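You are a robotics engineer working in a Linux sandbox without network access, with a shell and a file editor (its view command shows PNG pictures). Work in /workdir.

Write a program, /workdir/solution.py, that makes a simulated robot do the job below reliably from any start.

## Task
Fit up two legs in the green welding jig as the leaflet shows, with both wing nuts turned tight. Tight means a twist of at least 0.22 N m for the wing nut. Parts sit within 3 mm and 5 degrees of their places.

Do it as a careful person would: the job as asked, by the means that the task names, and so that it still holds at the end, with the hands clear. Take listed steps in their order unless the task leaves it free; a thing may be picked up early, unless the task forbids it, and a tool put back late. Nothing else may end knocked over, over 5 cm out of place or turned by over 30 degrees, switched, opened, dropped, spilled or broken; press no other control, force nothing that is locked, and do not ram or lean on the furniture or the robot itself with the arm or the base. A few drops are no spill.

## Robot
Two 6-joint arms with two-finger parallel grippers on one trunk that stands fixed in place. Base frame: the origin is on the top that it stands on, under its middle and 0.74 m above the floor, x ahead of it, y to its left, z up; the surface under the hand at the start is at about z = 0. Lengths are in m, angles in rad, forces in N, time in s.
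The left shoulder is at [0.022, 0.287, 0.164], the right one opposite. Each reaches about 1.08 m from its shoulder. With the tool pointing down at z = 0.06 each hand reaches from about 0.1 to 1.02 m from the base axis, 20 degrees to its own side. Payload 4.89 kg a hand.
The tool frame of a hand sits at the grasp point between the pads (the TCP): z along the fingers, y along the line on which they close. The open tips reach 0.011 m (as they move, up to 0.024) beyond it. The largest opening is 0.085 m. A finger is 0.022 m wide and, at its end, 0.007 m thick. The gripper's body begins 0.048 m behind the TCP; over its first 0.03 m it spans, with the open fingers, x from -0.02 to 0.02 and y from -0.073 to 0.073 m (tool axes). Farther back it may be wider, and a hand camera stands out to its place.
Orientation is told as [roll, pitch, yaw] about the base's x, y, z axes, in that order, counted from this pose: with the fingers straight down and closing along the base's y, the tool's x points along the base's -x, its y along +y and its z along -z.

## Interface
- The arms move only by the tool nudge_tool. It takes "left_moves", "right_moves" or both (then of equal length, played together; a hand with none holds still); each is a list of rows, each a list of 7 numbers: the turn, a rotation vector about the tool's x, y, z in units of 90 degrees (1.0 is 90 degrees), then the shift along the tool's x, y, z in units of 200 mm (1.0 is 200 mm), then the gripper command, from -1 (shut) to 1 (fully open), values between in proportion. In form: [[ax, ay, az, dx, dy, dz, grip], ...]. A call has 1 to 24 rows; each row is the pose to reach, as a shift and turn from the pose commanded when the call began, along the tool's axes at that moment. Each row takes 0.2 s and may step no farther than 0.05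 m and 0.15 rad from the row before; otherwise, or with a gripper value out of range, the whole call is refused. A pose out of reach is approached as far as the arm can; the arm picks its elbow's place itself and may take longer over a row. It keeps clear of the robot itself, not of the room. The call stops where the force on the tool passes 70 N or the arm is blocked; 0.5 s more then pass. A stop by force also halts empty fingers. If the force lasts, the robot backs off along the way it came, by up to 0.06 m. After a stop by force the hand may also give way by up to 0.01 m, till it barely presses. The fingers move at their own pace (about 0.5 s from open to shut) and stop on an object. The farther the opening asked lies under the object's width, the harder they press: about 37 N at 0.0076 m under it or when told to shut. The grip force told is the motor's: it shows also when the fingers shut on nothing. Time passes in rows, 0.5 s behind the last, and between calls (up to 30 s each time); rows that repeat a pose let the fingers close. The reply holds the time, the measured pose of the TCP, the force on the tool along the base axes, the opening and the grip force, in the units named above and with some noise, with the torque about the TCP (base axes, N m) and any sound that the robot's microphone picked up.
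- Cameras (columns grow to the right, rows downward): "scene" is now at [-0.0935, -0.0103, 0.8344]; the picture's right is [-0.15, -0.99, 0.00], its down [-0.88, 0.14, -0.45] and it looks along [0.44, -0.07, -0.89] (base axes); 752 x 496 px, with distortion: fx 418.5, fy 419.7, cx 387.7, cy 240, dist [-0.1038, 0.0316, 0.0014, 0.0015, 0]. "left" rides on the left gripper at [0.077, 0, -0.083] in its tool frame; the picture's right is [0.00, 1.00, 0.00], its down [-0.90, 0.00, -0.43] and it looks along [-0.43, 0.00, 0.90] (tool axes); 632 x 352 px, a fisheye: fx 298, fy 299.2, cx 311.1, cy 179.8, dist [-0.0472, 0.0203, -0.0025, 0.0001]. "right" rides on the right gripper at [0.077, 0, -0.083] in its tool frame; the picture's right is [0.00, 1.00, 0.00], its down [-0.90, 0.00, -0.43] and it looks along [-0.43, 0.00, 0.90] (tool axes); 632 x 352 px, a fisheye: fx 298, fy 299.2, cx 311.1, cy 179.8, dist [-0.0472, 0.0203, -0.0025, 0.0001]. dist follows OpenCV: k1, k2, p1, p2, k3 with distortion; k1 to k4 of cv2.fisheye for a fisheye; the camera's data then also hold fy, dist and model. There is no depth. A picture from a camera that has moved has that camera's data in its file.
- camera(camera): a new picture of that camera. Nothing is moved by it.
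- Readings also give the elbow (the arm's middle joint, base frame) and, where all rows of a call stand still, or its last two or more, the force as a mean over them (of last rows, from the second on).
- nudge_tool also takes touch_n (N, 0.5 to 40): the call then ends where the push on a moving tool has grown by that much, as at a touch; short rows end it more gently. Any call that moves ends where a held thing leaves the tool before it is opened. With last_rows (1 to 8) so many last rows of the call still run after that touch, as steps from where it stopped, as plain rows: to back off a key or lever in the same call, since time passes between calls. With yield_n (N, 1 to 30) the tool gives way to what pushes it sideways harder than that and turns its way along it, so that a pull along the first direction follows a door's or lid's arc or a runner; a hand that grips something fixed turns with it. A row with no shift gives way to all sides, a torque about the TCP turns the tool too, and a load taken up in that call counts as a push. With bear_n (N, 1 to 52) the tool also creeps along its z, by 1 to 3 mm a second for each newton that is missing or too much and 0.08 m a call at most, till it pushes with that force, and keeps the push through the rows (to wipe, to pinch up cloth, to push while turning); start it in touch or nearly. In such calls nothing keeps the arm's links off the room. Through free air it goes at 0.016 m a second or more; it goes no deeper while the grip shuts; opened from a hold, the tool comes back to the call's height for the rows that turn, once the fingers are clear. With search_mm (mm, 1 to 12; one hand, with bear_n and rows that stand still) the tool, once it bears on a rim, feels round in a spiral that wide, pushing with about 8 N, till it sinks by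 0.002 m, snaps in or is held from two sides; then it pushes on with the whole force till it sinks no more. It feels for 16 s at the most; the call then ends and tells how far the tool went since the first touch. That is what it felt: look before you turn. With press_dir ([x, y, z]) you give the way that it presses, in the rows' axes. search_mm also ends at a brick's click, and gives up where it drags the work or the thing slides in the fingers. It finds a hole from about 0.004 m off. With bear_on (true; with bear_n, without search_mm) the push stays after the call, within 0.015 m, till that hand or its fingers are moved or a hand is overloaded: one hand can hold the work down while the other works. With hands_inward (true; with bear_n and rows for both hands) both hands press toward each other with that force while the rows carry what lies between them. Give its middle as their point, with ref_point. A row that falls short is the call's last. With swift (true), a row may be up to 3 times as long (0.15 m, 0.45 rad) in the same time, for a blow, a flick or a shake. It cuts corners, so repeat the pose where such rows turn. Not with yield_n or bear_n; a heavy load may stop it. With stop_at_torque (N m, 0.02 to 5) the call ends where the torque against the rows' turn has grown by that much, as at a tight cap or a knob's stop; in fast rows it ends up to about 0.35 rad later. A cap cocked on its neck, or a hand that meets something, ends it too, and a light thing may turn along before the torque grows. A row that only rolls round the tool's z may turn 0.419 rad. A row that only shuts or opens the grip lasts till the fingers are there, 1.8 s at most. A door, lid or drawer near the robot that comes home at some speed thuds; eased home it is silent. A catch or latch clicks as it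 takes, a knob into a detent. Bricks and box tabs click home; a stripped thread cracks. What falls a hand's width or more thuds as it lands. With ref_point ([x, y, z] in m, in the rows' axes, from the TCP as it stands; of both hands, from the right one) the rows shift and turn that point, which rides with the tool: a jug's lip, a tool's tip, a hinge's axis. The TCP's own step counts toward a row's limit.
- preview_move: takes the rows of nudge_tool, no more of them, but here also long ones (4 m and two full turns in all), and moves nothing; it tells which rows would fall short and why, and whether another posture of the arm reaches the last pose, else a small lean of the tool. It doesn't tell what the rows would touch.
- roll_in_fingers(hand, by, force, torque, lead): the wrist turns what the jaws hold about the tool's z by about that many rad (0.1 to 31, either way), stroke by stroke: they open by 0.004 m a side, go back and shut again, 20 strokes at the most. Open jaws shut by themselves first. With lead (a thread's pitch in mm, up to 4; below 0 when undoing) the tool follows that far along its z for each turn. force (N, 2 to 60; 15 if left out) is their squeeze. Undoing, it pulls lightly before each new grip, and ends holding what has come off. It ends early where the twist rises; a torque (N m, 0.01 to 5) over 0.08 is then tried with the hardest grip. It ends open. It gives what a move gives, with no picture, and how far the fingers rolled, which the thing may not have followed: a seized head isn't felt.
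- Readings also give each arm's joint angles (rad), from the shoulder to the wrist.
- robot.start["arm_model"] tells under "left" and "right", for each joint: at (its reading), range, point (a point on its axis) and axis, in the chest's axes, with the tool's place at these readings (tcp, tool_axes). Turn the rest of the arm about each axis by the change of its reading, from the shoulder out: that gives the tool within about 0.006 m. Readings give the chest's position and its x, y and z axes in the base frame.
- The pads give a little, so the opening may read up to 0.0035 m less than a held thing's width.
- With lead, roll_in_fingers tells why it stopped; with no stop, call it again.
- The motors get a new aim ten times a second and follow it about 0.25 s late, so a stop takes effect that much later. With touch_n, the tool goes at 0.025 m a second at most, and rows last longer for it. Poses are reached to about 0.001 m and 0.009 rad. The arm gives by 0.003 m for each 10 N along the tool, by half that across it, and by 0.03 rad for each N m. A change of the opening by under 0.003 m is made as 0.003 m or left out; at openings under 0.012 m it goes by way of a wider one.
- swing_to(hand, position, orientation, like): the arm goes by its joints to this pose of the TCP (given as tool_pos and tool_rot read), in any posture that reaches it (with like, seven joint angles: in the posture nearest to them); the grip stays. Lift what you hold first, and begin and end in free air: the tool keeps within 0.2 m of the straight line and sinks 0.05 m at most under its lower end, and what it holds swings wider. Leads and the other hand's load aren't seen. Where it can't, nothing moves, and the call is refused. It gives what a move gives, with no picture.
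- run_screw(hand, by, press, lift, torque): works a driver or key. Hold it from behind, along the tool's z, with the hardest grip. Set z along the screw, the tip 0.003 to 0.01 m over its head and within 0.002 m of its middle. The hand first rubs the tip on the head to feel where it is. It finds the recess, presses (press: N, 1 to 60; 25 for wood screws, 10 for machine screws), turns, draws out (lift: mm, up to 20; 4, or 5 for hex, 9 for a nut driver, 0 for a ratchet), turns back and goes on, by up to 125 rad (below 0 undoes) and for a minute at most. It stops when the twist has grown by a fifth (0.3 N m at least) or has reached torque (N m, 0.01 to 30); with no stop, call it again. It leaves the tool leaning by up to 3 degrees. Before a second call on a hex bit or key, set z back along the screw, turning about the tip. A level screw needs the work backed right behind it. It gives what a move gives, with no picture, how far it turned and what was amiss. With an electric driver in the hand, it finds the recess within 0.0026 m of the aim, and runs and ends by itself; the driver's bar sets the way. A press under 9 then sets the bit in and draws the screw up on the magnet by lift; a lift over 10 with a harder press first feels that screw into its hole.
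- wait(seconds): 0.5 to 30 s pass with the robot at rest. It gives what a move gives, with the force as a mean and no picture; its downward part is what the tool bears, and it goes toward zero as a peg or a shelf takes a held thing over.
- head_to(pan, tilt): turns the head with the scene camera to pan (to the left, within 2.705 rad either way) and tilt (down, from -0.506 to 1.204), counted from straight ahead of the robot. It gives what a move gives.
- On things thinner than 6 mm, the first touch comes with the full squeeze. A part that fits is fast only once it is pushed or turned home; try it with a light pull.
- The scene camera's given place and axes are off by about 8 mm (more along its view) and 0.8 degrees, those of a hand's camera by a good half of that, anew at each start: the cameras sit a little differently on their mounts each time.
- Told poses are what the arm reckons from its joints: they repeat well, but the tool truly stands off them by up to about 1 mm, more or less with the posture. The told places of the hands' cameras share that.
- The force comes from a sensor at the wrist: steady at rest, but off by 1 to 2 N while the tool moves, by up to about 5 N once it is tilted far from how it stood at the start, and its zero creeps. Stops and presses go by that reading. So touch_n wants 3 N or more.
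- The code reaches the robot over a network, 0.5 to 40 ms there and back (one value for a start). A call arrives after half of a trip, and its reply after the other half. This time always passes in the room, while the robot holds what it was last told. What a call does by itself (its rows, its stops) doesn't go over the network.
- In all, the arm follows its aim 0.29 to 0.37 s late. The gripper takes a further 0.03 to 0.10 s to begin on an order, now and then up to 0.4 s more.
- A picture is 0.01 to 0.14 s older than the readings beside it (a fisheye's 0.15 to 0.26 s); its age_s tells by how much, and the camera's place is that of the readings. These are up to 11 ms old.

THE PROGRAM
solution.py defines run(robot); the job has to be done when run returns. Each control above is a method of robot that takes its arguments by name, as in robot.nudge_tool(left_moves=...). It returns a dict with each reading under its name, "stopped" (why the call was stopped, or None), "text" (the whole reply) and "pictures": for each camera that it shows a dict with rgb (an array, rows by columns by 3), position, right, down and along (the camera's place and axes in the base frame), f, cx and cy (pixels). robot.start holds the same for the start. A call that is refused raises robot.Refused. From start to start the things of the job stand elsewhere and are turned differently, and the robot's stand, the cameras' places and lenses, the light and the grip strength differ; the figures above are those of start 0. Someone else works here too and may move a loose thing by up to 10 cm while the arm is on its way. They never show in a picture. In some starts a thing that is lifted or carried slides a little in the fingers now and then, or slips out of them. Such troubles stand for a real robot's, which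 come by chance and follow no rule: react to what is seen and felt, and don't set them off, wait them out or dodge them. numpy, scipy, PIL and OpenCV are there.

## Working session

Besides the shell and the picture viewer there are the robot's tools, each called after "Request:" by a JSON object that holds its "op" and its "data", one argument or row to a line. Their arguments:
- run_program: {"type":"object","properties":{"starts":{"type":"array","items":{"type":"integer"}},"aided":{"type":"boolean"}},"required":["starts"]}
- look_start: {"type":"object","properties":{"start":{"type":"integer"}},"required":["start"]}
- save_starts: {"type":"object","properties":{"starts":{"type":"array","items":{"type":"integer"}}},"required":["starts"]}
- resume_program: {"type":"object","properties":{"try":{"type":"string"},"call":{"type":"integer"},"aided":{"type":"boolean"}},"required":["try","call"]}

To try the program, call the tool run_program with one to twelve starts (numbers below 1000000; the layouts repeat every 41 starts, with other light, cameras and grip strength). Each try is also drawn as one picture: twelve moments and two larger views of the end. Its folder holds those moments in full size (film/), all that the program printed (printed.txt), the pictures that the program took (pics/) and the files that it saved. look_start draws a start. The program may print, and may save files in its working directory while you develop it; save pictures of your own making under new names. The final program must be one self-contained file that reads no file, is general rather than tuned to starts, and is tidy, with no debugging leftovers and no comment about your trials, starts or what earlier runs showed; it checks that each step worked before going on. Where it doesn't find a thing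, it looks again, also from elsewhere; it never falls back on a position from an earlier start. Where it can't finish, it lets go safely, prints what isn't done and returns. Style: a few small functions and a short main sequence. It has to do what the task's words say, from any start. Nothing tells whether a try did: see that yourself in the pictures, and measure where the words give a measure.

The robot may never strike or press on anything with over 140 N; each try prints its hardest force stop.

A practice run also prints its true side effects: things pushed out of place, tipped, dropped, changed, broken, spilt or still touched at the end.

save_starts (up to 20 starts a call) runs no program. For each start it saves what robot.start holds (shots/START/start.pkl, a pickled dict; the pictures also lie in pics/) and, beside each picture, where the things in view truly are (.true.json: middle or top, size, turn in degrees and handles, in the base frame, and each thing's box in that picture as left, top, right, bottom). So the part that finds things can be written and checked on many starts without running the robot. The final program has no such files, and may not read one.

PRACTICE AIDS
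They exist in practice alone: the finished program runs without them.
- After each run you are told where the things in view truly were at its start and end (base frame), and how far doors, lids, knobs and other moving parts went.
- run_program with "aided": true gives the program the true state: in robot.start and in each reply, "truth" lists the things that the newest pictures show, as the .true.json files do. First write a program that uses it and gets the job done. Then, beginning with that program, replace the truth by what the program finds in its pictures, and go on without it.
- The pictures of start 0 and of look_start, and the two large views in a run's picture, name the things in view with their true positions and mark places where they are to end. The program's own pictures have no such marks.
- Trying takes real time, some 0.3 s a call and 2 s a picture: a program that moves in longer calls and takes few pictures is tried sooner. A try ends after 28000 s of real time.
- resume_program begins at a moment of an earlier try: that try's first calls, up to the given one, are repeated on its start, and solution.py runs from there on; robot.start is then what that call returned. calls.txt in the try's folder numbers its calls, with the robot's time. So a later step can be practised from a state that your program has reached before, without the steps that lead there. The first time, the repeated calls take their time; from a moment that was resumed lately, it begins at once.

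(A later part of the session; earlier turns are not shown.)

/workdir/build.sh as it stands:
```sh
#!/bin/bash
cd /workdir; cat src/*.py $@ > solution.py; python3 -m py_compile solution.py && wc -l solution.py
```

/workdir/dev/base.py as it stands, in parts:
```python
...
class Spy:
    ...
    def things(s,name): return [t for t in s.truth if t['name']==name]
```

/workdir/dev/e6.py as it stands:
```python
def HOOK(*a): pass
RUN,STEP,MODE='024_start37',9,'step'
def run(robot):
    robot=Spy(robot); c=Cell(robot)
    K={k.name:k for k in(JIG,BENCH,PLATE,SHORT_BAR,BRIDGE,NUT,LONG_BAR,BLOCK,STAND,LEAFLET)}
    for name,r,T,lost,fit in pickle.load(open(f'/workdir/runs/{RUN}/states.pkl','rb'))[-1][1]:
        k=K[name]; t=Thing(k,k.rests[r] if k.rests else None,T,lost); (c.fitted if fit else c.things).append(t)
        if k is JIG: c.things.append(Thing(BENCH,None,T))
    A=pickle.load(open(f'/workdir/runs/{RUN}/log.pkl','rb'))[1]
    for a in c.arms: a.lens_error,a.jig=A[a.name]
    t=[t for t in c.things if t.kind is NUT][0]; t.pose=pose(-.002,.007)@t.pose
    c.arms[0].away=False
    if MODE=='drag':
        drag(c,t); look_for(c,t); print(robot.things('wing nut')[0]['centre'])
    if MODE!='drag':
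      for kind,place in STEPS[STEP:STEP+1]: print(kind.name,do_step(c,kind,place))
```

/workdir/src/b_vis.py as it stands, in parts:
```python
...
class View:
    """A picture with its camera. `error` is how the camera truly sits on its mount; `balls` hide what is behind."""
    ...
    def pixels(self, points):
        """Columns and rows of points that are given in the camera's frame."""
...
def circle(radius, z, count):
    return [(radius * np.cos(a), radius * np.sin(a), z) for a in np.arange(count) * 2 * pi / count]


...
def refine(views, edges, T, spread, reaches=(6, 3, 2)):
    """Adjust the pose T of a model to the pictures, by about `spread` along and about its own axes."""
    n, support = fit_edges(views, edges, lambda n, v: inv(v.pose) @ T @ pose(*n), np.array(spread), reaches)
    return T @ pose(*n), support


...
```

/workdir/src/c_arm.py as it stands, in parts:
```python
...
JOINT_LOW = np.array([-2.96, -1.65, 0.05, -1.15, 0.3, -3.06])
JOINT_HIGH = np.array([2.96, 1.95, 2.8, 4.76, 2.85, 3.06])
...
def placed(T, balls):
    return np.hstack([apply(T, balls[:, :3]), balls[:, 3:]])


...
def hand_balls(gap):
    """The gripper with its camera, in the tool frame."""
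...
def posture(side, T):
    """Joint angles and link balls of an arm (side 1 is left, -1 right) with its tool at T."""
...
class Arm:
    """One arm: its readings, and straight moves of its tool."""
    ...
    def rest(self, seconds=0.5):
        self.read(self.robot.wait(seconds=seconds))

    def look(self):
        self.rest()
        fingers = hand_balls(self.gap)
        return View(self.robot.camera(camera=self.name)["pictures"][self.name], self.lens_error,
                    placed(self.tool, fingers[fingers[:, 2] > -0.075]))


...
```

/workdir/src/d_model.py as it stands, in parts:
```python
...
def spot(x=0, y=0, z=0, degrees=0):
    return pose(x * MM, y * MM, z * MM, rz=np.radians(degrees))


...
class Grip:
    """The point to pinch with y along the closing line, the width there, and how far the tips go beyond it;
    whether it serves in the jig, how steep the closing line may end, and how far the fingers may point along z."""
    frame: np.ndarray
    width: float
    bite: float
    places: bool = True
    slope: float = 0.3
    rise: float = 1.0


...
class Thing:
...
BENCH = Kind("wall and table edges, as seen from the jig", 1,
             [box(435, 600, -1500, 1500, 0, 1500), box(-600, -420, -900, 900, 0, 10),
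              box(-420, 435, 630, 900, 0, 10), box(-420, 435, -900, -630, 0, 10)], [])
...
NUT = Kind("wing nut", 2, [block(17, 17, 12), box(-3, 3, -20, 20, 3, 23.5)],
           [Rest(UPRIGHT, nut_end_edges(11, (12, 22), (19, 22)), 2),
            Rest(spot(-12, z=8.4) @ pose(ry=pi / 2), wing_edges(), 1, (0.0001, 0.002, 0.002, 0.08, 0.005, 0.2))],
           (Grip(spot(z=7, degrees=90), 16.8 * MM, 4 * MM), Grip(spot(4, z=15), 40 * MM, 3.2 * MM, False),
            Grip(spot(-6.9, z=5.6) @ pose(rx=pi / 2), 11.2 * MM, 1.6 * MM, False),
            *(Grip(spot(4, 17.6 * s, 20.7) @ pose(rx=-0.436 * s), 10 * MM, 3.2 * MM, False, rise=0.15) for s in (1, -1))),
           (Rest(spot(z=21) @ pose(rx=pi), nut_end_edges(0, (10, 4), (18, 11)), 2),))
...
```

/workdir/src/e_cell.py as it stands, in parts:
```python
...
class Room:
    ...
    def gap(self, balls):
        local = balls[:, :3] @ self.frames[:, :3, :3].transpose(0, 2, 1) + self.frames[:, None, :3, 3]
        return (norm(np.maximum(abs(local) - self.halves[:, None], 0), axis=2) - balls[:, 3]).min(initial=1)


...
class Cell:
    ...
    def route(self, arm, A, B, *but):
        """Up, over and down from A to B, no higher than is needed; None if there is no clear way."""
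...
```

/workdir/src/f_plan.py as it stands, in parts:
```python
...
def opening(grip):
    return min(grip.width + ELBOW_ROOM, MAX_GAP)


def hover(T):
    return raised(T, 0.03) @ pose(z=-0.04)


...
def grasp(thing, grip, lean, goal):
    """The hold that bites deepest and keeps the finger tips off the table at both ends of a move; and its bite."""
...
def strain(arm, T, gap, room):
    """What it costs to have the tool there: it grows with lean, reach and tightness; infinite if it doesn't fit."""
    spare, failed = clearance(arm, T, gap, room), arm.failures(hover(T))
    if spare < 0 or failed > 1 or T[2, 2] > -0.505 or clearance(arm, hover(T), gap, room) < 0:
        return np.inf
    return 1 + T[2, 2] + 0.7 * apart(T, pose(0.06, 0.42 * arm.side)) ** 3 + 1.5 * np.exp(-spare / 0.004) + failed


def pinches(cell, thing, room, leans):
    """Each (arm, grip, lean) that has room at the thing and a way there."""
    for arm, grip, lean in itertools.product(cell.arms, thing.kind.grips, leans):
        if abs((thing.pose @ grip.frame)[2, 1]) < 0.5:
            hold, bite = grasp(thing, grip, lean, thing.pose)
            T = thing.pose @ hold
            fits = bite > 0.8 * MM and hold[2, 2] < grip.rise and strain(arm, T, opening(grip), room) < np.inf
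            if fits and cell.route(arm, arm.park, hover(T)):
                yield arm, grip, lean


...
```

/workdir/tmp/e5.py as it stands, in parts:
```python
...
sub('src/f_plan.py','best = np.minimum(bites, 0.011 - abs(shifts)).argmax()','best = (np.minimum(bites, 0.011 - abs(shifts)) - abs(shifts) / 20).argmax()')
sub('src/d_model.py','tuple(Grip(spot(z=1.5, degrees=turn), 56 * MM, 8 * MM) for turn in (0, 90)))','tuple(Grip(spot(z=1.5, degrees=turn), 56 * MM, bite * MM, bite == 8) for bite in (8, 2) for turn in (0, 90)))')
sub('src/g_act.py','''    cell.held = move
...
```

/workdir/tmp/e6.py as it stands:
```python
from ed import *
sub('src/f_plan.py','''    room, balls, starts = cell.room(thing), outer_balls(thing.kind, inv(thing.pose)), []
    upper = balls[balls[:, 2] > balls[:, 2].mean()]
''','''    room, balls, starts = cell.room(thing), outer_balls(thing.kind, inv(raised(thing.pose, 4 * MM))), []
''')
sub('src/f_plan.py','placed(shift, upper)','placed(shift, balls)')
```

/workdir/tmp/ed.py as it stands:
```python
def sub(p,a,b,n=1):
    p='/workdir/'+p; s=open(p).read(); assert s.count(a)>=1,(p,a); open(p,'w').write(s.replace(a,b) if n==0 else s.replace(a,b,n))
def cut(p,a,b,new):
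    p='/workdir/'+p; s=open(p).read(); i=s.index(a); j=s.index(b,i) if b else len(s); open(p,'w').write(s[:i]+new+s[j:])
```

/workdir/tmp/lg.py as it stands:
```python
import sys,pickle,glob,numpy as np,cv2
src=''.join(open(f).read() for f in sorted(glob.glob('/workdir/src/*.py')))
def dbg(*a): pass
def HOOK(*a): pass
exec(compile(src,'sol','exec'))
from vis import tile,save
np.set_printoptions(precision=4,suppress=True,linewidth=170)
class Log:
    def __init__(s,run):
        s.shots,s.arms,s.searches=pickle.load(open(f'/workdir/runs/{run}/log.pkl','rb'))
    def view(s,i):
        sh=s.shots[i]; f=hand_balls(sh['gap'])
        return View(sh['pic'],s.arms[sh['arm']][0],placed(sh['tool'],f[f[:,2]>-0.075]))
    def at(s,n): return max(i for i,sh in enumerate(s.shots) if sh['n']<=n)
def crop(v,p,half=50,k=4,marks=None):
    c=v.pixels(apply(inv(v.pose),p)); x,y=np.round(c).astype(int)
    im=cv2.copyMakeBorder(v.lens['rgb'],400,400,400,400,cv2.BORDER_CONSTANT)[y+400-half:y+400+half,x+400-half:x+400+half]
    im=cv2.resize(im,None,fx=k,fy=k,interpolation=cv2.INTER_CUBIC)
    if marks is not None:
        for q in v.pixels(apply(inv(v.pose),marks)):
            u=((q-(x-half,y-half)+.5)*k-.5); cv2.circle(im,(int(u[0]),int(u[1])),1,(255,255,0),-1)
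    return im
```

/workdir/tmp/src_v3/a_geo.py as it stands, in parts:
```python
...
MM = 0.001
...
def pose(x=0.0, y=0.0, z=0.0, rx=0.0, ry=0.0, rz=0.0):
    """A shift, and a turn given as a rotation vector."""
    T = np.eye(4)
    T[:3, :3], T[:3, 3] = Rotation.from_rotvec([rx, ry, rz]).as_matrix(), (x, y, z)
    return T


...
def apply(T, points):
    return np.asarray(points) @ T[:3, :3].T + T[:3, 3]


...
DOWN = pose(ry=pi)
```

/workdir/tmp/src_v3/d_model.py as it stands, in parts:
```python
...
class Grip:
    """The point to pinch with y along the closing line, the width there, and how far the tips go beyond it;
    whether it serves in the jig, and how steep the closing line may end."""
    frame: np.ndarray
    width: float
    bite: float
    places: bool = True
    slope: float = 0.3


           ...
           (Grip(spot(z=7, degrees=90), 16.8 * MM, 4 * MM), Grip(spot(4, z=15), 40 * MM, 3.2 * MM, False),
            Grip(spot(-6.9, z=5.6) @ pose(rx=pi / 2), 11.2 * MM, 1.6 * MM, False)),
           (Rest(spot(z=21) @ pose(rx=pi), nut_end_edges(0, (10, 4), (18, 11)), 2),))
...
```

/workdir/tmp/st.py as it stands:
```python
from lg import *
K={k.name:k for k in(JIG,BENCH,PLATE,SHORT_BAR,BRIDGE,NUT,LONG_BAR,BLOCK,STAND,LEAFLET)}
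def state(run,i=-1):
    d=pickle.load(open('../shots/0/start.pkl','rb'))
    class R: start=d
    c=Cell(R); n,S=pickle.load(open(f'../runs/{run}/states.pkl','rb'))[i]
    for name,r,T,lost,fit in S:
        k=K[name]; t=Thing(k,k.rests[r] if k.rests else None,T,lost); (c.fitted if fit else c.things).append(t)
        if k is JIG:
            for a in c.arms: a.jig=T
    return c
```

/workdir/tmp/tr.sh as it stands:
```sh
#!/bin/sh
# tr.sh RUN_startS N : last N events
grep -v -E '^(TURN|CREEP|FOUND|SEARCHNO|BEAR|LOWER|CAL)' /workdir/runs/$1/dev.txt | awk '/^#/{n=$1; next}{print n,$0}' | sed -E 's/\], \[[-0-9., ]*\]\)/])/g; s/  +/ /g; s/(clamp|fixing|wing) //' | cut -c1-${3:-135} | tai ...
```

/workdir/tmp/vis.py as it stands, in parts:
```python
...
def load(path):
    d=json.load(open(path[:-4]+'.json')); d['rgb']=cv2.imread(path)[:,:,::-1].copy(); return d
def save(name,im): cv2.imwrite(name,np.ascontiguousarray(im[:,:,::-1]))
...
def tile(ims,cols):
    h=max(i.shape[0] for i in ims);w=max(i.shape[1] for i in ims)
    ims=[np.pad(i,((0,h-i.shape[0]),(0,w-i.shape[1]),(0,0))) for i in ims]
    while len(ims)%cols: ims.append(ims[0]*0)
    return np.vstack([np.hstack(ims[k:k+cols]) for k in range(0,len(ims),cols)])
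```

```bash
cd /workdir/tmp; R=$(ls -d ../runs/* | tail -1); ./tr.sh $(basename $R) 30; grep -A22 "^MOVE" $R/dev.txt | head -22 | grep -v "wait\|camera" | sed -E 's/stopped in row/@/; s/the force on the tool//; s/T \[[^]]*\] //' | cut -c1-170
```

```text
 MOVE nut right 4 2.46 [ 0.1736 -0.3667 0.0084] [ 0.42 -0.468 0.0084] [-0.15 -0.69 -0.71]
#6 MEASURE nut 0.93 0.97 [ -0. -0.2 0.7 -13.4 0.2 -155.4]
#9 TROUBLE nut the fingers did not close on it
#26 TROUBLE nut no way to take it was found
#26 TROUBLE nut no way to take it was found
#26 TROUBLE nut no way to take it was found
#26 TROUBLE nut no way to take it was found
#26 TROUBLE nut no way to take it was found
#26 TROUBLE nut no way to take it was found
#26 TROUBLE nut no way to take it was found
#26 TROUBLE nut no way to take it was found
#26 TROUBLE nut no way to take it was found
#26 TROUBLE nut no way to take it was found
#26 TROUBLE nut no way to take it was found
#26 TROUBLE nut no way to take it was found
#26 TROUBLE nut no way to take it was found
#26 TROUBLE nut no way to take it was found
#26 TROUBLE nut no way to take it was found
#26 TROUBLE nut no way to take it was found
#26 TROUBLE nut no way to take it was found
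#26 TROUBLE nut no way to take it was found
#26 TROUBLE nut no way to take it was found
#26 TROUBLE nut no way to take it was found
#26 TROUBLE nut no way to take it was found
#26 TROUBLE nut no way to take it was found
MOVE wing nut right 4 2.46 [ 0.1736 -0.3667  0.0084] [ 0.42   -0.468   0.0084] [-0.15 -0.69 -0.71]
#1 t901.9 nudge r 11  [0.2276, -0.2838, 0.1028] [-0.066, 0.293, 1.351] F [-0.2, 0.6, -0.3] gap 0.0221 0.1
#4 t905.7 nudge r 11  [0.1939, -0.3058, 0.0829] [-0.002, 0.787, 1.361] F [-0.6, 1.6, 0.4] gap 0.0221 0.1
MEASURE wing nut 0.93 0.97 [  -0.    -0.2    0.7  -13.4    0.2 -155.4]
#7 t907.8 nudge r 2  [0.1877, -0.3323, 0.0559] [0.004, 0.785, 1.382] F [-0.5, 1.5, 0.4] gap 0.0221 0.1
#8 t910.0 nudge r 8 {'touch_n': 6} [0.1879, -0.3322, 0.026] [0.002, 0.785, 1.382] F [-0.5, 1.8, 0.4] gap 0.0221 0.0
#9 t911.2 nudge r 2  [0.1879, -0.3323, 0.0259] [0.002, 0.785, 1.382] F [-0.6, 1.9, 0.6] gap 0.0 28.1
TROUBLE wing nut the fingers did not close on it
#10 t912.4 nudge r 2  [0.1879, -0.3323, 0.0259] [0.004, 0.785, 1.382] F [-0.6, 1.5, 0.7] gap 0.012 0.0
#11 t914.6 nudge r 8  [0.1938, -0.3041, 0.0843] [0.002, 0.785, 1.382] F [-0.3, 1.5, -0.1] gap 0.012 0.1
#12 t919.1 nudge r 19  [0.2428, -0.3808, 0.1641] [0.215, 0.204, 0.814] F [-0.5, 0.5, -1.3] gap 0.012 0.0
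#15 t922.8 nudge r 10  [0.2519, -0.3565, 0.1898] [0.003, 0.002, 1.257] F [-0.4, 0.0, -0.7] gap 0.012 0.1
#18 t926.8 nudge r 12  [0.1987, -0.276, 0.19] [0.0, 0.003, 2.516] F [0.0, -0.5, -0.6] gap 0.012 0.0
```

```bash
cd /workdir/tmp; ls ../runs/029_start37/pics | head -8; cat > t.py <<'EOF'
from st import *
from vis import load
c=state('024_start37'); A=pickle.load(open('../runs/024_start37/log.pkl','rb'))[1]
t=[t for t in c.things if t.kind is NUT][0]; t.pose=pose(-.002,.007)@t.pose
fs=sorted(glob.glob('../runs/029_start37/pics/*right.png'))
vs=[View(load(f),A['right'][0]) for f in fs[:5]]
vs=[v for v in vs if v.pose[2,3]<.3][:4]
T,s=refine(vs[:2],t.rest.edges,t.pose,t.rest.play); print(s,T.round(3),[f[-14:] for f in fs[:5]])
ims=[]
for v in vs[:3]:
    ys,zs=np.meshgrid(np.arange(-26,26,.125),np.arange(-10,32,.125))
    p=v.pixels(apply(inv(v.pose)@T,np.stack([ys*0-1.6,ys,zs],-1)*MM)).astype(np.float32)
    im=cv2.remap(v.lens['rgb'],p,None,cv2.INTER_CUBIC); im=(255*(im/255.)**.6).astype(np.uint8)
    for y in range(-25,26,5):
        for z in range(-10,32,5): cv2.circle(im,((y+26)*8,(z+10)*8),1,(0,255,255),-1)
    for e in t.rest.edges: cv2.circle(im,(int((e[1]*1000+26)*8),int((e[2]*1000+10)*8)),2,(255,0,0),-1)
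    ims.append(im)
save('t.png',tile(ims,3))
EOF
python3 t.py
```

```text
497_right.json
497_right.png
500_right.json
500_right.png
503_right.json
503_right.png
511_right.json
511_right.png
1.0 [[ 0.02  -0.97  -0.244  0.174]
 [ 0.006 -0.244  0.97  -0.366]
 [-1.    -0.021  0.001  0.008]
 [ 0.     0.     0.     1.   ]] ['/497_right.png', '/500_right.png', '/503_right.png', '/511_right.png', '/514_right.png']
```

View /workdir/tmp/t.png

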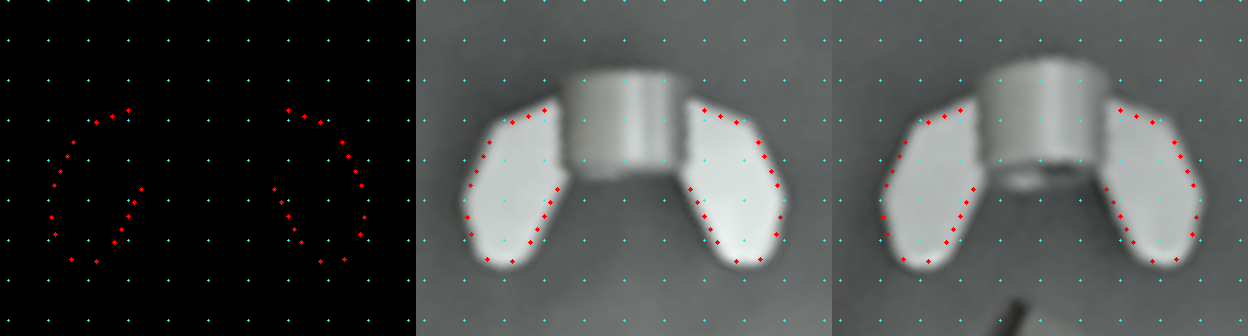

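```bash
cd /workdir; cat >> dev/e6.py <<'EOF'
_grip=Arm.grip
def grip(a,o):
    if o==0 and a.opening<0.03:
        for g in (None,.016,.012,.009,0):
            if g is not None: _grip(a,g)
            v=a.look(); t=min(a.robot.things('wing nut'),key=lambda t:t['centre'][2]); print(g,a.gap,t['centre'],t['yaw'],t['foot_top_z'])
        raise SystemExit
    _grip(a,o)
Arm.grip=grip
EOF
./build.sh dev/base.py dev/e6.py
```

```text
1243 solution.py
```

Request:
{"op": "resume_program", "data": {
  "try": "024_start37",
  "call": 447,
  "aided": true
}}

```text
start 37: the program ran to its end; ended at 919 s after 22 calls; force stops 0; side effects: fu nut0 is still touched; picture: runs/030_start37/film.png
truly, at the start (base frame, m): fixing plate middle [0.294, 0.246, 0.02], turned -99.0 degrees; short bar middle [0.233, 0.363, 0.008], turned -94.0 degrees; short bar middle [0.176, 0.277, 0.008], turned -64.0 degrees; long bar middle [0.302, -0.317, 0.065], turned -120.0 degrees; clamp bridge middle [0.039, -0.23, 0.01], turned 54.0 degrees; fixing plate middle [0.28, 0.157, 0.02], turned -99.0 degrees; short bar middle [0.074, 0.187, 0.008], turned -120.0 degrees; short bar middle [0.09, 0.1, 0.008], turned -124.0 degrees; long bar middle [0.272, -0.369, 0.065], turned -120.0 degrees; clamp bridge middle [0.368, -0.092, 0.01], turned 139.0 degrees; wing nut middle [0.171, -0.357, 0.009], turned -166.0 degrees; wing nut middle [0.094, -0.133, 0.009], turned 13.0 degrees; leaflet middle [0.548, -0.115, 0.133], turned -86.0 degrees; post block middle [0.287, -0.343, 0.014], turned -120.0 degrees; plate stand middle [0.287, 0.202, 0.012], turned -99.0 degrees
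truly, at the end (base frame, m): fixing plate middle [0.244, 0.027, 0.026], turned 180.0 degrees; short bar middle [0.28, 0.039, 0.032], turned -180.0 degrees; short bar middle [0.231, -0.09, 0.032], turned 90.0 degrees; long bar middle [0.302, -0.317, 0.065], turned -120.0 degrees; clamp bridge middle [0.242, -0.128, 0.038], turned 135.0 degrees; fixing plate middle [0.243, -0.128, 0.026], turned 180.0 degrees; short bar middle [0.231, -0.01, 0.032], turned -90.0 degrees; short bar middle [0.28, -0.139, 0.032], turned 0.0 degrees; long bar middle [0.272, -0.369, 0.065], turned -120.0 degrees; clamp bridge middle [0.242, 0.028, 0.038], turned 45.0 degrees; wing nut middle [0.173, -0.36, 0.008], turned -167.0 degrees; wing nut middle [0.243, 0.027, 0.06], turned 157.0 degrees; post block middle [0.287, -0.343, 0.014], turned -120.0 degrees; leaflet middle [0.548, -0.115, 0.133], turned -86.0 degrees
None 0.0221 [0.171, -0.357, 0.009] -166.0 [0.0, 0.017]
0.016 0.0161 [0.171, -0.357, 0.009] -166.0 [0.0, 0.017]
0.012 0.012 [0.172, -0.356, 0.008] -166.0 [-0.004, 0.021]
0.009 0.0096 [0.172, -0.356, 0.008] -166.0 [-0.004, 0.021]
0 0.0 [0.173, -0.36, 0.008] -167.0 [-0.005, 0.022]
```

```bash
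cd /workdir/tmp; cat > t.py <<'EOF'
from lg import *
R=sorted(glob.glob('../runs/*'))[-1]
fs=sorted(glob.glob(R+'/pics/*right.png'))[-5:]
save('t.png',tile([cv2.resize((255*(cv2.imread(f)[130:260,245:375,::-1]/255.)**.6).astype(np.uint8),None,fx=3,fy=3,interpolation=cv2.INTER_CUBIC) for f in fs],3))
EOF
python3 t.py
```

```text
(no output)
```

View /workdir/tmp/t.png

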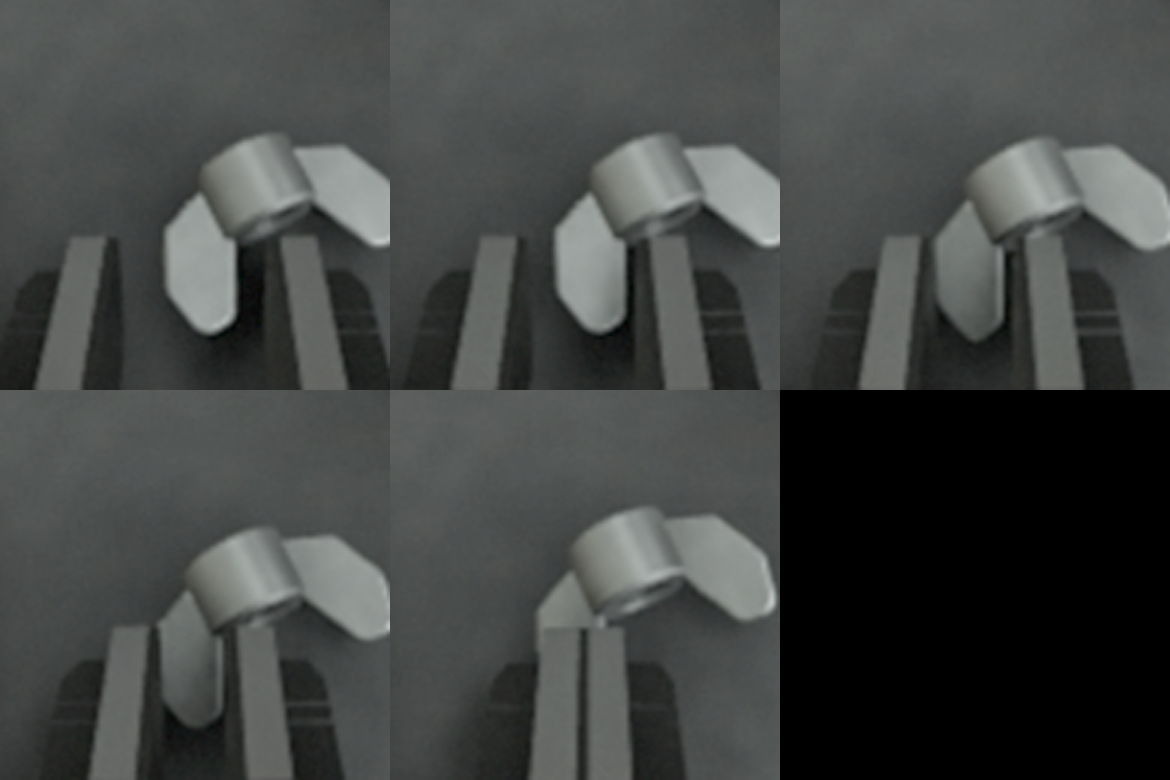

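```bash
cd /workdir/tmp; cat > e.py <<'EOF'
from ed import *
sub('src/d_model.py','''    whether it serves in the jig, how steep the closing line may end, and how far the fingers may point along z."""''','''    whether it serves in the jig, and how steep the closing line may end."""''')
sub('src/d_model.py','''    rise: float = 1.0
''','')
sub('src/d_model.py','''11.2 * MM, 1.6 * MM, False),
            *(Grip(spot(4, 17.6 * s, 20.7) @ pose(rx=-0.436 * s), 10 * MM, 3.2 * MM, False, rise=0.15) for s in (1, -1))),''','''11.2 * MM, 1.6 * MM, False)),''')
sub('src/f_plan.py','''            fits = bite > 0.8 * MM and hold[2, 2] < grip.rise and strain(arm, T, opening(grip), room) < np.inf
            if fits and cell.route(arm, arm.park, hover(T)):
''','''            if bite > 0.8 * MM and strain(arm, T, opening(grip), room) < np.inf and cell.route(arm, arm.park, hover(T)):
''')
cut('dev/e6.py','_grip=Arm.grip',None,'')
EOF
python3 e.py; cat > t.py <<'EOF'
from st import *
c=state('024_start37'); t=[t for t in c.things if t.kind is NUT][0]; c.things.append(Thing(BENCH,None,c.arms[0].jig))
t.pose=pose(-.002,.007)@t.pose
room=c.room(t); res=[]; arm=c.arms[1]
def parts(arm,T,gap):
    j,links=posture(arm.side,T); hand=hand_balls(round(gap,3)); hand=placed(T,hand+np.outer(np.clip(-hand[:,2]*.06,.0015,.006),(0,0,0,1)))
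    mv=np.vstack([hand,links[7:]+(0,0,0,.012)]); b=mv[mv[:,3]>.015]
    a=np.vstack([hand,links[-2:]]); d=cdist(a[:,:3],links[:15,:3])-a[:,3:]-links[:15,3]
    return (np.array([min((j-JOINT_LOW).min(),(JOINT_HIGH-j).min())/10,room.gap(mv),(b[:,2]-b[:,3]).min(),d.min()])*1000).round(),tuple(map(int,np.unravel_index(d.argmin(),d.shape))),int(np.argmin([room.gap(m[None]) for m in mv]))
g=NUT.grips[2]
for side,tilt,flip in itertools.product((-.2,-.29,-.38),(15,20,25,30,35,40),(0,pi)):
    lean=pose(rx=side)@pose(ry=np.radians(tilt))@DOWN@pose(rz=flip)
    hold,b=grasp(t,g,lean,t.pose); T=t.pose@hold
    if not flip or tilt<21: print(side,tilt,round(flip),round(b*1000,1),*parts(arm,T,opening(g)),*parts(arm,hover(T),opening(g)))
print(hand_balls(0.02)[28:].round(3))
EOF
python3 t.py; cat ../dev/e4.py | head -30
```

```text
-0.2 15 0 1.6 [ -1.  13.  45. -54.] (42, 4) 39 [ 16.  42.  94. -25.] (42, 4) 32
-0.2 15 3 1.6 [ -1. -14.  45. -16.] (39, 4) 42 [10. 21. 94.  3.] (39, 5) 42
-0.2 20 0 1.6 [  3.   8.  43. -41.] (42, 4) 39 [ 20.  33.  94. -10.] (42, 4) 39
-0.2 20 3 1.6 [  3. -22.  43.  -3.] (39, 4) 42 [ 5.  9. 94. 17.] (39, 5) 42
-0.2 25 0 1.6 [  7.   5.  41. -28.] (42, 4) 39 [24. 20. 94.  5.] (42, 4) 39
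-0.2 30 0 1.6 [ 12.  -3.  39. -15.] (42, 4) 39 [28.  7. 94. 19.] (42, 5) 39
-0.2 35 0 1.6 [ 16. -10.  36.  -2.] (42, 4) 39 [32. -5. 94. 32.] (42, 5) 39
-0.2 40 0 1.6 [ 21. -18.  33.  11.] (42, 4) 37 [ 36. -16.  93.  45.] (42, 5) 39
-0.29 15 0 1.6 [ -0.  21.  40. -45.] (42, 4) 39 [ 17.  45.  94. -19.] (42, 5) 32
-0.29 15 3 1.6 [ -0. -10.  40.  -7.] (39, 4) 42 [-6. 21. 94. 11.] (39, 5) 42
-0.29 20 0 1.6 [  4.  15.  39. -34.] (42, 4) 39 [21. 33. 94. -5.] (42, 5) 39
-0.29 20 3 1.6 [ -3. -18.  39.   4.] (39, 4) 42 [-7.  8. 94. 24.] (39, 5) 42
-0.29 25 0 1.6 [  8.   7.  37. -22.] (42, 4) 39 [25. 21. 94.  9.] (42, 5) 39
-0.29 30 0 1.6 [ 13.  -1.  35. -10.] (42, 4) 39 [29.  8. 94. 22.] (42, 5) 39
-0.29 35 0 1.6 [17. -9. 32.  2.] (42, 5) 39 [33. -5. 93. 35.] (42, 5) 39
-0.29 40 0 1.6 [ 22. -15.  29.  14.] (42, 5) 39 [ 37. -18.  88.  48.] (42, 5) 39
-0.38 15 0 1.6 [  1.  27.  36. -35.] (42, 4) 39 [ 18.  48.  94. -12.] (42, 5) 39
-0.38 15 3 1.6 [-2. -5. 36.  2.] (39, 4) 42 [ 5. 22. 94. 20.] (39, 5) 42
-0.38 20 0 1.6 [  5.  18.  34. -25.] (42, 4) 39 [22. 36. 94.  1.] (42, 5) 39
-0.38 20 3 1.6 [  1. -13.  34.  12.] (39, 4) 42 [ 7.  8. 94. 32.] (39, 5) 42
-0.38 25 0 1.6 [ 10.  10.  32. -14.] (42, 5) 39 [26. 23. 94. 14.] (42, 5) 39
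-0.38 30 0 1.6 [14.  1. 30. -4.] (42, 5) 39 [30.  9. 92. 27.] (42, 5) 39
-0.38 35 0 1.6 [19. -6. 27.  7.] (42, 5) 39 [34. -5. 88. 39.] (42, 5) 39
-0.38 40 0 1.6 [ 23. -13.  24.  18.] (42, 5) 39 [ 38. -17.  83.  51.] (42, 5) 39
[[ 0.011 -0.018 -0.022  0.008]
 [-0.008 -0.032 -0.026  0.009]
 [ 0.    -0.032 -0.026  0.009]
 [ 0.008 -0.032 -0.026  0.009]
 [ 0.    -0.036 -0.038  0.018]
 [ 0.    -0.053 -0.07   0.018]
 [ 0.    -0.02  -0.07   0.025]
 [ 0.     0.02  -0.07   0.025]
 [ 0.     0.    -0.115  0.042]
 [ 0.     0.    -0.158  0.042]
 [ 0.     0.    -0.2    0.042]
 [-0.042  0.    -0.098  0.025]
 [-0.001  0.    -0.097  0.025]
 [ 0.039  0.    -0.097  0.025]
 [ 0.08   0.    -0.096  0.025]]
def run(robot):
    import re
    robot=SPY(robot); cell=Cell(robot); rng=np.random.default_rng(1); out=[]
    for a in cell.arms: cell.travel(a,a.park)
    for a in cell.arms:
      s=a.side
      for mode,home in (('base',pose(.42,.25*s,.3,rz=-.5*s)@DOWN),('mast',pose(.35,.05*s,.3,rz=-.8*s)@DOWN)):
        cell.travel(a,home); n=0
        while n<(260 if mode=='base' else 140):
            if mode=='base': c=np.array([.06,.42*s]); az=rng.uniform(-1.75,1.75)*s; r0,r1=.45,.07
            else: c=np.array([0,0]); az=rng.uniform(-1.4,1.4); r0,r1=.35,.03
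            tilt=rng.choice([0,0,.26,.52,.78,.96])*rng.choice([1,-1]); yaw=rng.uniform(-pi,pi); z=rng.choice([.03,.03,.1,.16])
            gap=rng.choice([.03,.05,.085])
            P=[pose(*(c+r*np.array([np.cos(az),np.sin(az)])),z,rz=yaw)@pose(ry=tilt)@DOWN for r in np.linspace(r0,r1,14)]
            if clearance(a,P[0],gap,cell.room())<.01: continue
            w=swing(s,a.aim,raised(P[0],.3-z)); w=[w[k] for k in np.linspace(0,len(w)-1,10).astype(int)]
            rows=w+P
            if max(norm(vector(inv(a.aim)@T)[3:]) for T in rows)>3.0: continue
            a.opening=gap
            try: t=robot.r.preview_move(**a.rows(rows))['text']
            except robot.Refused as e: t='REF '+str(e)
            out.append((s,mode,gap,rows,t)); n+=1
        a.opening=0
    pickle.dump(out,open('prev.pkl','wb'))
```

```bash
cd /workdir; ls; wc -l src/*.py dev/*.py; cat build.sh; cat src/a_geo.py src/c_arm.py
```

```text
__pycache__
build.sh
dev
pics
runs
shots
solution.py
src
start0
tmp
   54 src/a_geo.py
  175 src/b_vis.py
  156 src/c_arm.py
  172 src/d_model.py
  174 src/e_cell.py
  161 src/f_plan.py
  300 src/g_act.py
   23 dev/base.py
   47 dev/e1.py
   25 dev/e2.py
   11 dev/e3.py
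   24 dev/e4.py
    7 dev/e5.py
   16 dev/e6.py
   43 dev/hook.py
 1388 total
#!/bin/bash
cd /workdir; cat src/*.py $@ > solution.py; python3 -m py_compile solution.py && wc -l solution.py
"""Fit up two legs in the welding jig: plates, short bars, bridges, wing nuts, long bars."""
import contextlib
import functools
import itertools
from dataclasses import dataclass, replace

import cv2
import numpy as np
from numpy import pi
from numpy.linalg import inv, norm
from scipy.ndimage import map_coordinates
from scipy.optimize import least_squares
from scipy.spatial.distance import cdist
from scipy.spatial.transform import Rotation

MM = 0.001


class Trouble(Exception):
    """A step did not work out."""


# ---------------------------------------------------------------- poses (4 x 4 matrices)

def pose(x=0.0, y=0.0, z=0.0, rx=0.0, ry=0.0, rz=0.0):
    """A shift, and a turn given as a rotation vector."""
    T = np.eye(4)
    T[:3, :3], T[:3, 3] = Rotation.from_rotvec([rx, ry, rz]).as_matrix(), (x, y, z)
    return T


def vector(T):
    """The six numbers that pose() would make T from."""
    return np.r_[T[:3, 3], Rotation.from_matrix(T[:3, :3]).as_rotvec()]


def apply(T, points):
    return np.asarray(points) @ T[:3, :3].T + T[:3, 3]


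def heading(T):
    """Which way the frame's y axis points, as a turn about the vertical."""
    return np.arctan2(-T[0, 1], T[1, 1])


def apart(A, B):
    return norm(A[:2, 3] - B[:2, 3])


def raised(T, height):
    return pose(z=height) @ T


DOWN = pose(ry=pi)


# ---------------------------------------------------------------- the arms

JOINT_LOW = np.array([-2.96, -1.65, 0.05, -1.15, 0.3, -3.06])
JOINT_HIGH = np.array([2.96, 1.95, 2.8, 4.76, 2.85, 3.06])
MAX_GAP = 0.0853
EMPTY = np.zeros((0, 4))


def finger_reach(gap):
    """How far the finger tips stand beyond the TCP at this opening."""
    return np.sqrt(0.0575 ** 2 - (gap / 2 - 0.00565) ** 2) - 0.033


def rod(a, b, radius, count):
    """Balls (x, y, z, radius) in a row from a to b."""
    return np.c_[np.linspace(a, b, count), np.full(count, radius)]


def placed(T, balls):
    return np.hstack([apply(T, balls[:, :3]), balls[:, 3:]])


@functools.cache
def hand_balls(gap):
    """The gripper with its camera, in the tool frame."""
    tip, balls = finger_reach(gap), []
    for side in (1, -1):
        for out, back, wide, radius in ((3.5, 3.5, 7.5, 3.5), (6.5, 13, 5, 6.5), (6.5, 26, 5, 6.5),
                                        (8, 46, 11, 8), (22, 50, 8, 9)):
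            y, z = side * (gap / 2 + out * MM), tip - back * MM
            balls.append(rod((-wide * MM, y, z), (wide * MM, y, z), radius * MM, 3))
        balls.append(rod((0, side * (gap / 2 + 0.026), tip - 0.062), (0, side * 0.053, -0.07), 0.018, 2))
    balls += [rod((0, -0.02, -0.07), (0, 0.02, -0.07), 0.025, 2), rod((0, 0, -0.115), (0, 0, -0.2), 0.042, 3),
              rod((-0.042, 0, -0.098), (0.08, 0, -0.096), 0.025, 4)]
    return np.vstack(balls)


@functools.cache
def link_balls():
    """An arm's links. Each ball's middle is a mix of six vectors that posture() works out."""
    base, up, across, elbow, knuckle, wrist = np.eye(6)
    return np.vstack([rod(base - 0.14 * up, base + 0.06 * up, 0.092, 4),
                      rod(base - 0.07 * across, base - 0.145 * across, 0.083, 3),
                      rod(base - 0.138 * across, elbow - 0.138 * across, 0.058, 8), rod(elbow, knuckle, 0.052, 8),
                      rod(knuckle - 0.134 * across, wrist, 0.05, 2)])


def posture(side, T):
    """Joint angles and link balls of an arm (side 1 is left, -1 right) with its tool at T."""
    base, up, mirror = np.array([0.06, 0.42, 0.164]), np.array([0, 0, 1.0]), np.array([1, side, 1])
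    x, y, z, tcp = T[:3].T * mirror
    wrist = tcp - 0.242 * z
    dx, dy, _ = wrist - base
    turn = np.arctan2(dy, dx) + np.arcsin(min(1, 0.134 / np.hypot(dx, dy)))
    ahead, across = np.array([np.cos(turn), np.sin(turn), 0]), np.array([-np.sin(turn), np.cos(turn), 0])
    nod = np.arctan2(-z @ ahead, -z @ up)
    neck = np.cos(nod) * ahead - np.sin(nod) * up
    knuckle = wrist - 0.1 * neck + 0.134 * across
    out, high = (knuckle - base) @ ahead, (knuckle - base) @ up
    bend = np.arccos(min(1, max(-1, (out ** 2 + high ** 2 - 0.425 ** 2 - 0.392 ** 2) / (2 * 0.425 * 0.392))))
    lean = np.arctan2(out, high) - np.arctan2(0.392 * np.sin(bend), 0.425 + 0.392 * np.cos(bend))
    joints = [-turn, lean, bend, lean + bend - nod, np.arccos(-z @ across), np.arctan2(-side * y @ neck, -x @ neck)]
    elbow = base + 0.425 * (np.sin(lean) * ahead + np.cos(lean) * up)
    middles = link_balls()[:, :6] @ [base, up, across, elbow, knuckle, wrist] * mirror
    return np.array(joints), np.hstack([middles, link_balls()[:, 6:]])


class Arm:
    """One arm: its readings, and straight moves of its tool."""

    def __init__(self, robot, name):
        self.robot, self.name, self.side = robot, name, 1 if name == "left" else -1
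        self.opening, self.lens_error, self.jig, self.load = MAX_GAP, np.eye(4), None, EMPTY
        self.park, self.away = pose(0.42, 0.47 * self.side, 0.37) @ DOWN, True
        self.fixtures, self.blocked = None, []
        self.read(robot.start)
        self.aim = self.tool

    def read(self, reply):
        self.tool = pose(*reply[self.name + "_tool_pos"])
        self.tool[:3, :3] = Rotation.from_euler("xyz", reply[self.name + "_tool_rot"]).as_matrix() @ DOWN[:3, :3]
        self.gap, self.force = reply[self.name + "_finger_gap"], np.array(reply[self.name + "_force"])
        self.torque, self.stopped = np.array(reply[self.name + "_wrist_torque"]), reply["stopped"]

    def nudge(self, steps, **options):
        """Play shifts and turns that count from the present aim."""
        grip = float(np.clip(2 * self.opening / MAX_GAP - 1, -1, 1))
        rows = [[*(step[3:] / (pi / 2)), *(step[:3] / 0.2), grip] for step in np.array(steps, float)]
        try:
            self.read(self.robot.nudge_tool(**{self.name + "_moves": rows}, **options))
        except self.robot.Refused as refusal:
            raise Trouble(f"a move was refused ({refusal})") from None
        self.aim = self.tool if self.stopped or "bear_n" in options else self.aim @ pose(*steps[-1])

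    def follow(self, poses, **options):
        """Go through closely spaced poses; True if the last was reached."""
        while poses:
            steps = [vector(inv(self.aim) @ T) for T in poses[:24]]
            count = next((k for k, step in enumerate(steps) if norm(step[3:]) > 2.6), len(steps))
            self.nudge(steps[:count], **options)
            miss, poses = vector(inv(poses[count - 1]) @ self.tool), poses[count:]
            if self.stopped or norm(miss[:3]) > 4 * MM or norm(miss[3:]) > 0.04:
                self.aim = self.tool
                return False
            self.aim = self.aim @ pose(*miss * (0.3 if norm(miss[:3]) < 1.2 * MM else 0.8))
        return True

    def move(self, goal, step=0.03, spin=0.12, **options):
        return self.follow(between(self.aim, goal, step, spin), **options)

    def failures(self, T):
        """How often the way to this pose, or on down from it, was blocked."""
        steps = [vector(inv(T) @ other) for other in self.blocked]
        return sum(norm(step[:3]) < 0.015 and norm(step[3:]) < 0.1 for step in steps)

    def stay(self, rows, **options):
        self.nudge(np.zeros((rows, 6)), **options)

    def grip(self, opening):
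        self.opening = opening
        self.stay(2)

    def rest(self, seconds=0.5):
        self.read(self.robot.wait(seconds=seconds))

    def look(self):
        self.rest()
        fingers = hand_balls(self.gap)
        return View(self.robot.camera(camera=self.name)["pictures"][self.name], self.lens_error,
                    placed(self.tool, fingers[fingers[:, 2] > -0.075]))


def between(A, B, step=0.03, spin=0.12):
    """Poses along the straight line from A to B, without A."""
    way = vector(inv(A) @ B)
    count = int(max(norm(way[:3]) / step, norm(way[3:]) / spin)) + 1
    return [A @ pose(*way * k / count) for k in range(1, count + 1)]


def swing(side, A, B):
    """Poses from A to B that take the wrist round the arm's base and keep the last joint within its range."""
    def polar(T):
        x, y, _ = T[:3, 3] - 0.242 * T[:3, 2] - (0.06, 0.42 * side, 0)
        angle = np.arctan2(y, x)
        return np.array([np.hypot(x, y), angle, T[2, 3], posture(side, T)[0][5], *(pose(rz=-angle) @ T)[:3, 2]])

    a, b, poses = polar(A), polar(B), []
    count = int(max(norm(vector(inv(A) @ B)[:3]) / 0.036, (abs(b - a)[[1, 3]].sum() + norm((b - a)[4:])) / 0.13)) + 1
    for radius, angle, z, roll, *way in np.linspace(a, b, count + 1)[1:-1]:
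        lean = Rotation.align_vectors([way], [(0, 0, -1)])[0].as_rotvec()
        T = pose(0.06, 0.42 * side, rz=angle) @ pose(radius, 0, 0, *lean) @ DOWN @ pose(z=0.242)
        T[2, 3] = z
        poses.append(T @ pose(rz=side * (posture(side, T)[0][5] - roll)))
    return [*poses, B]
```

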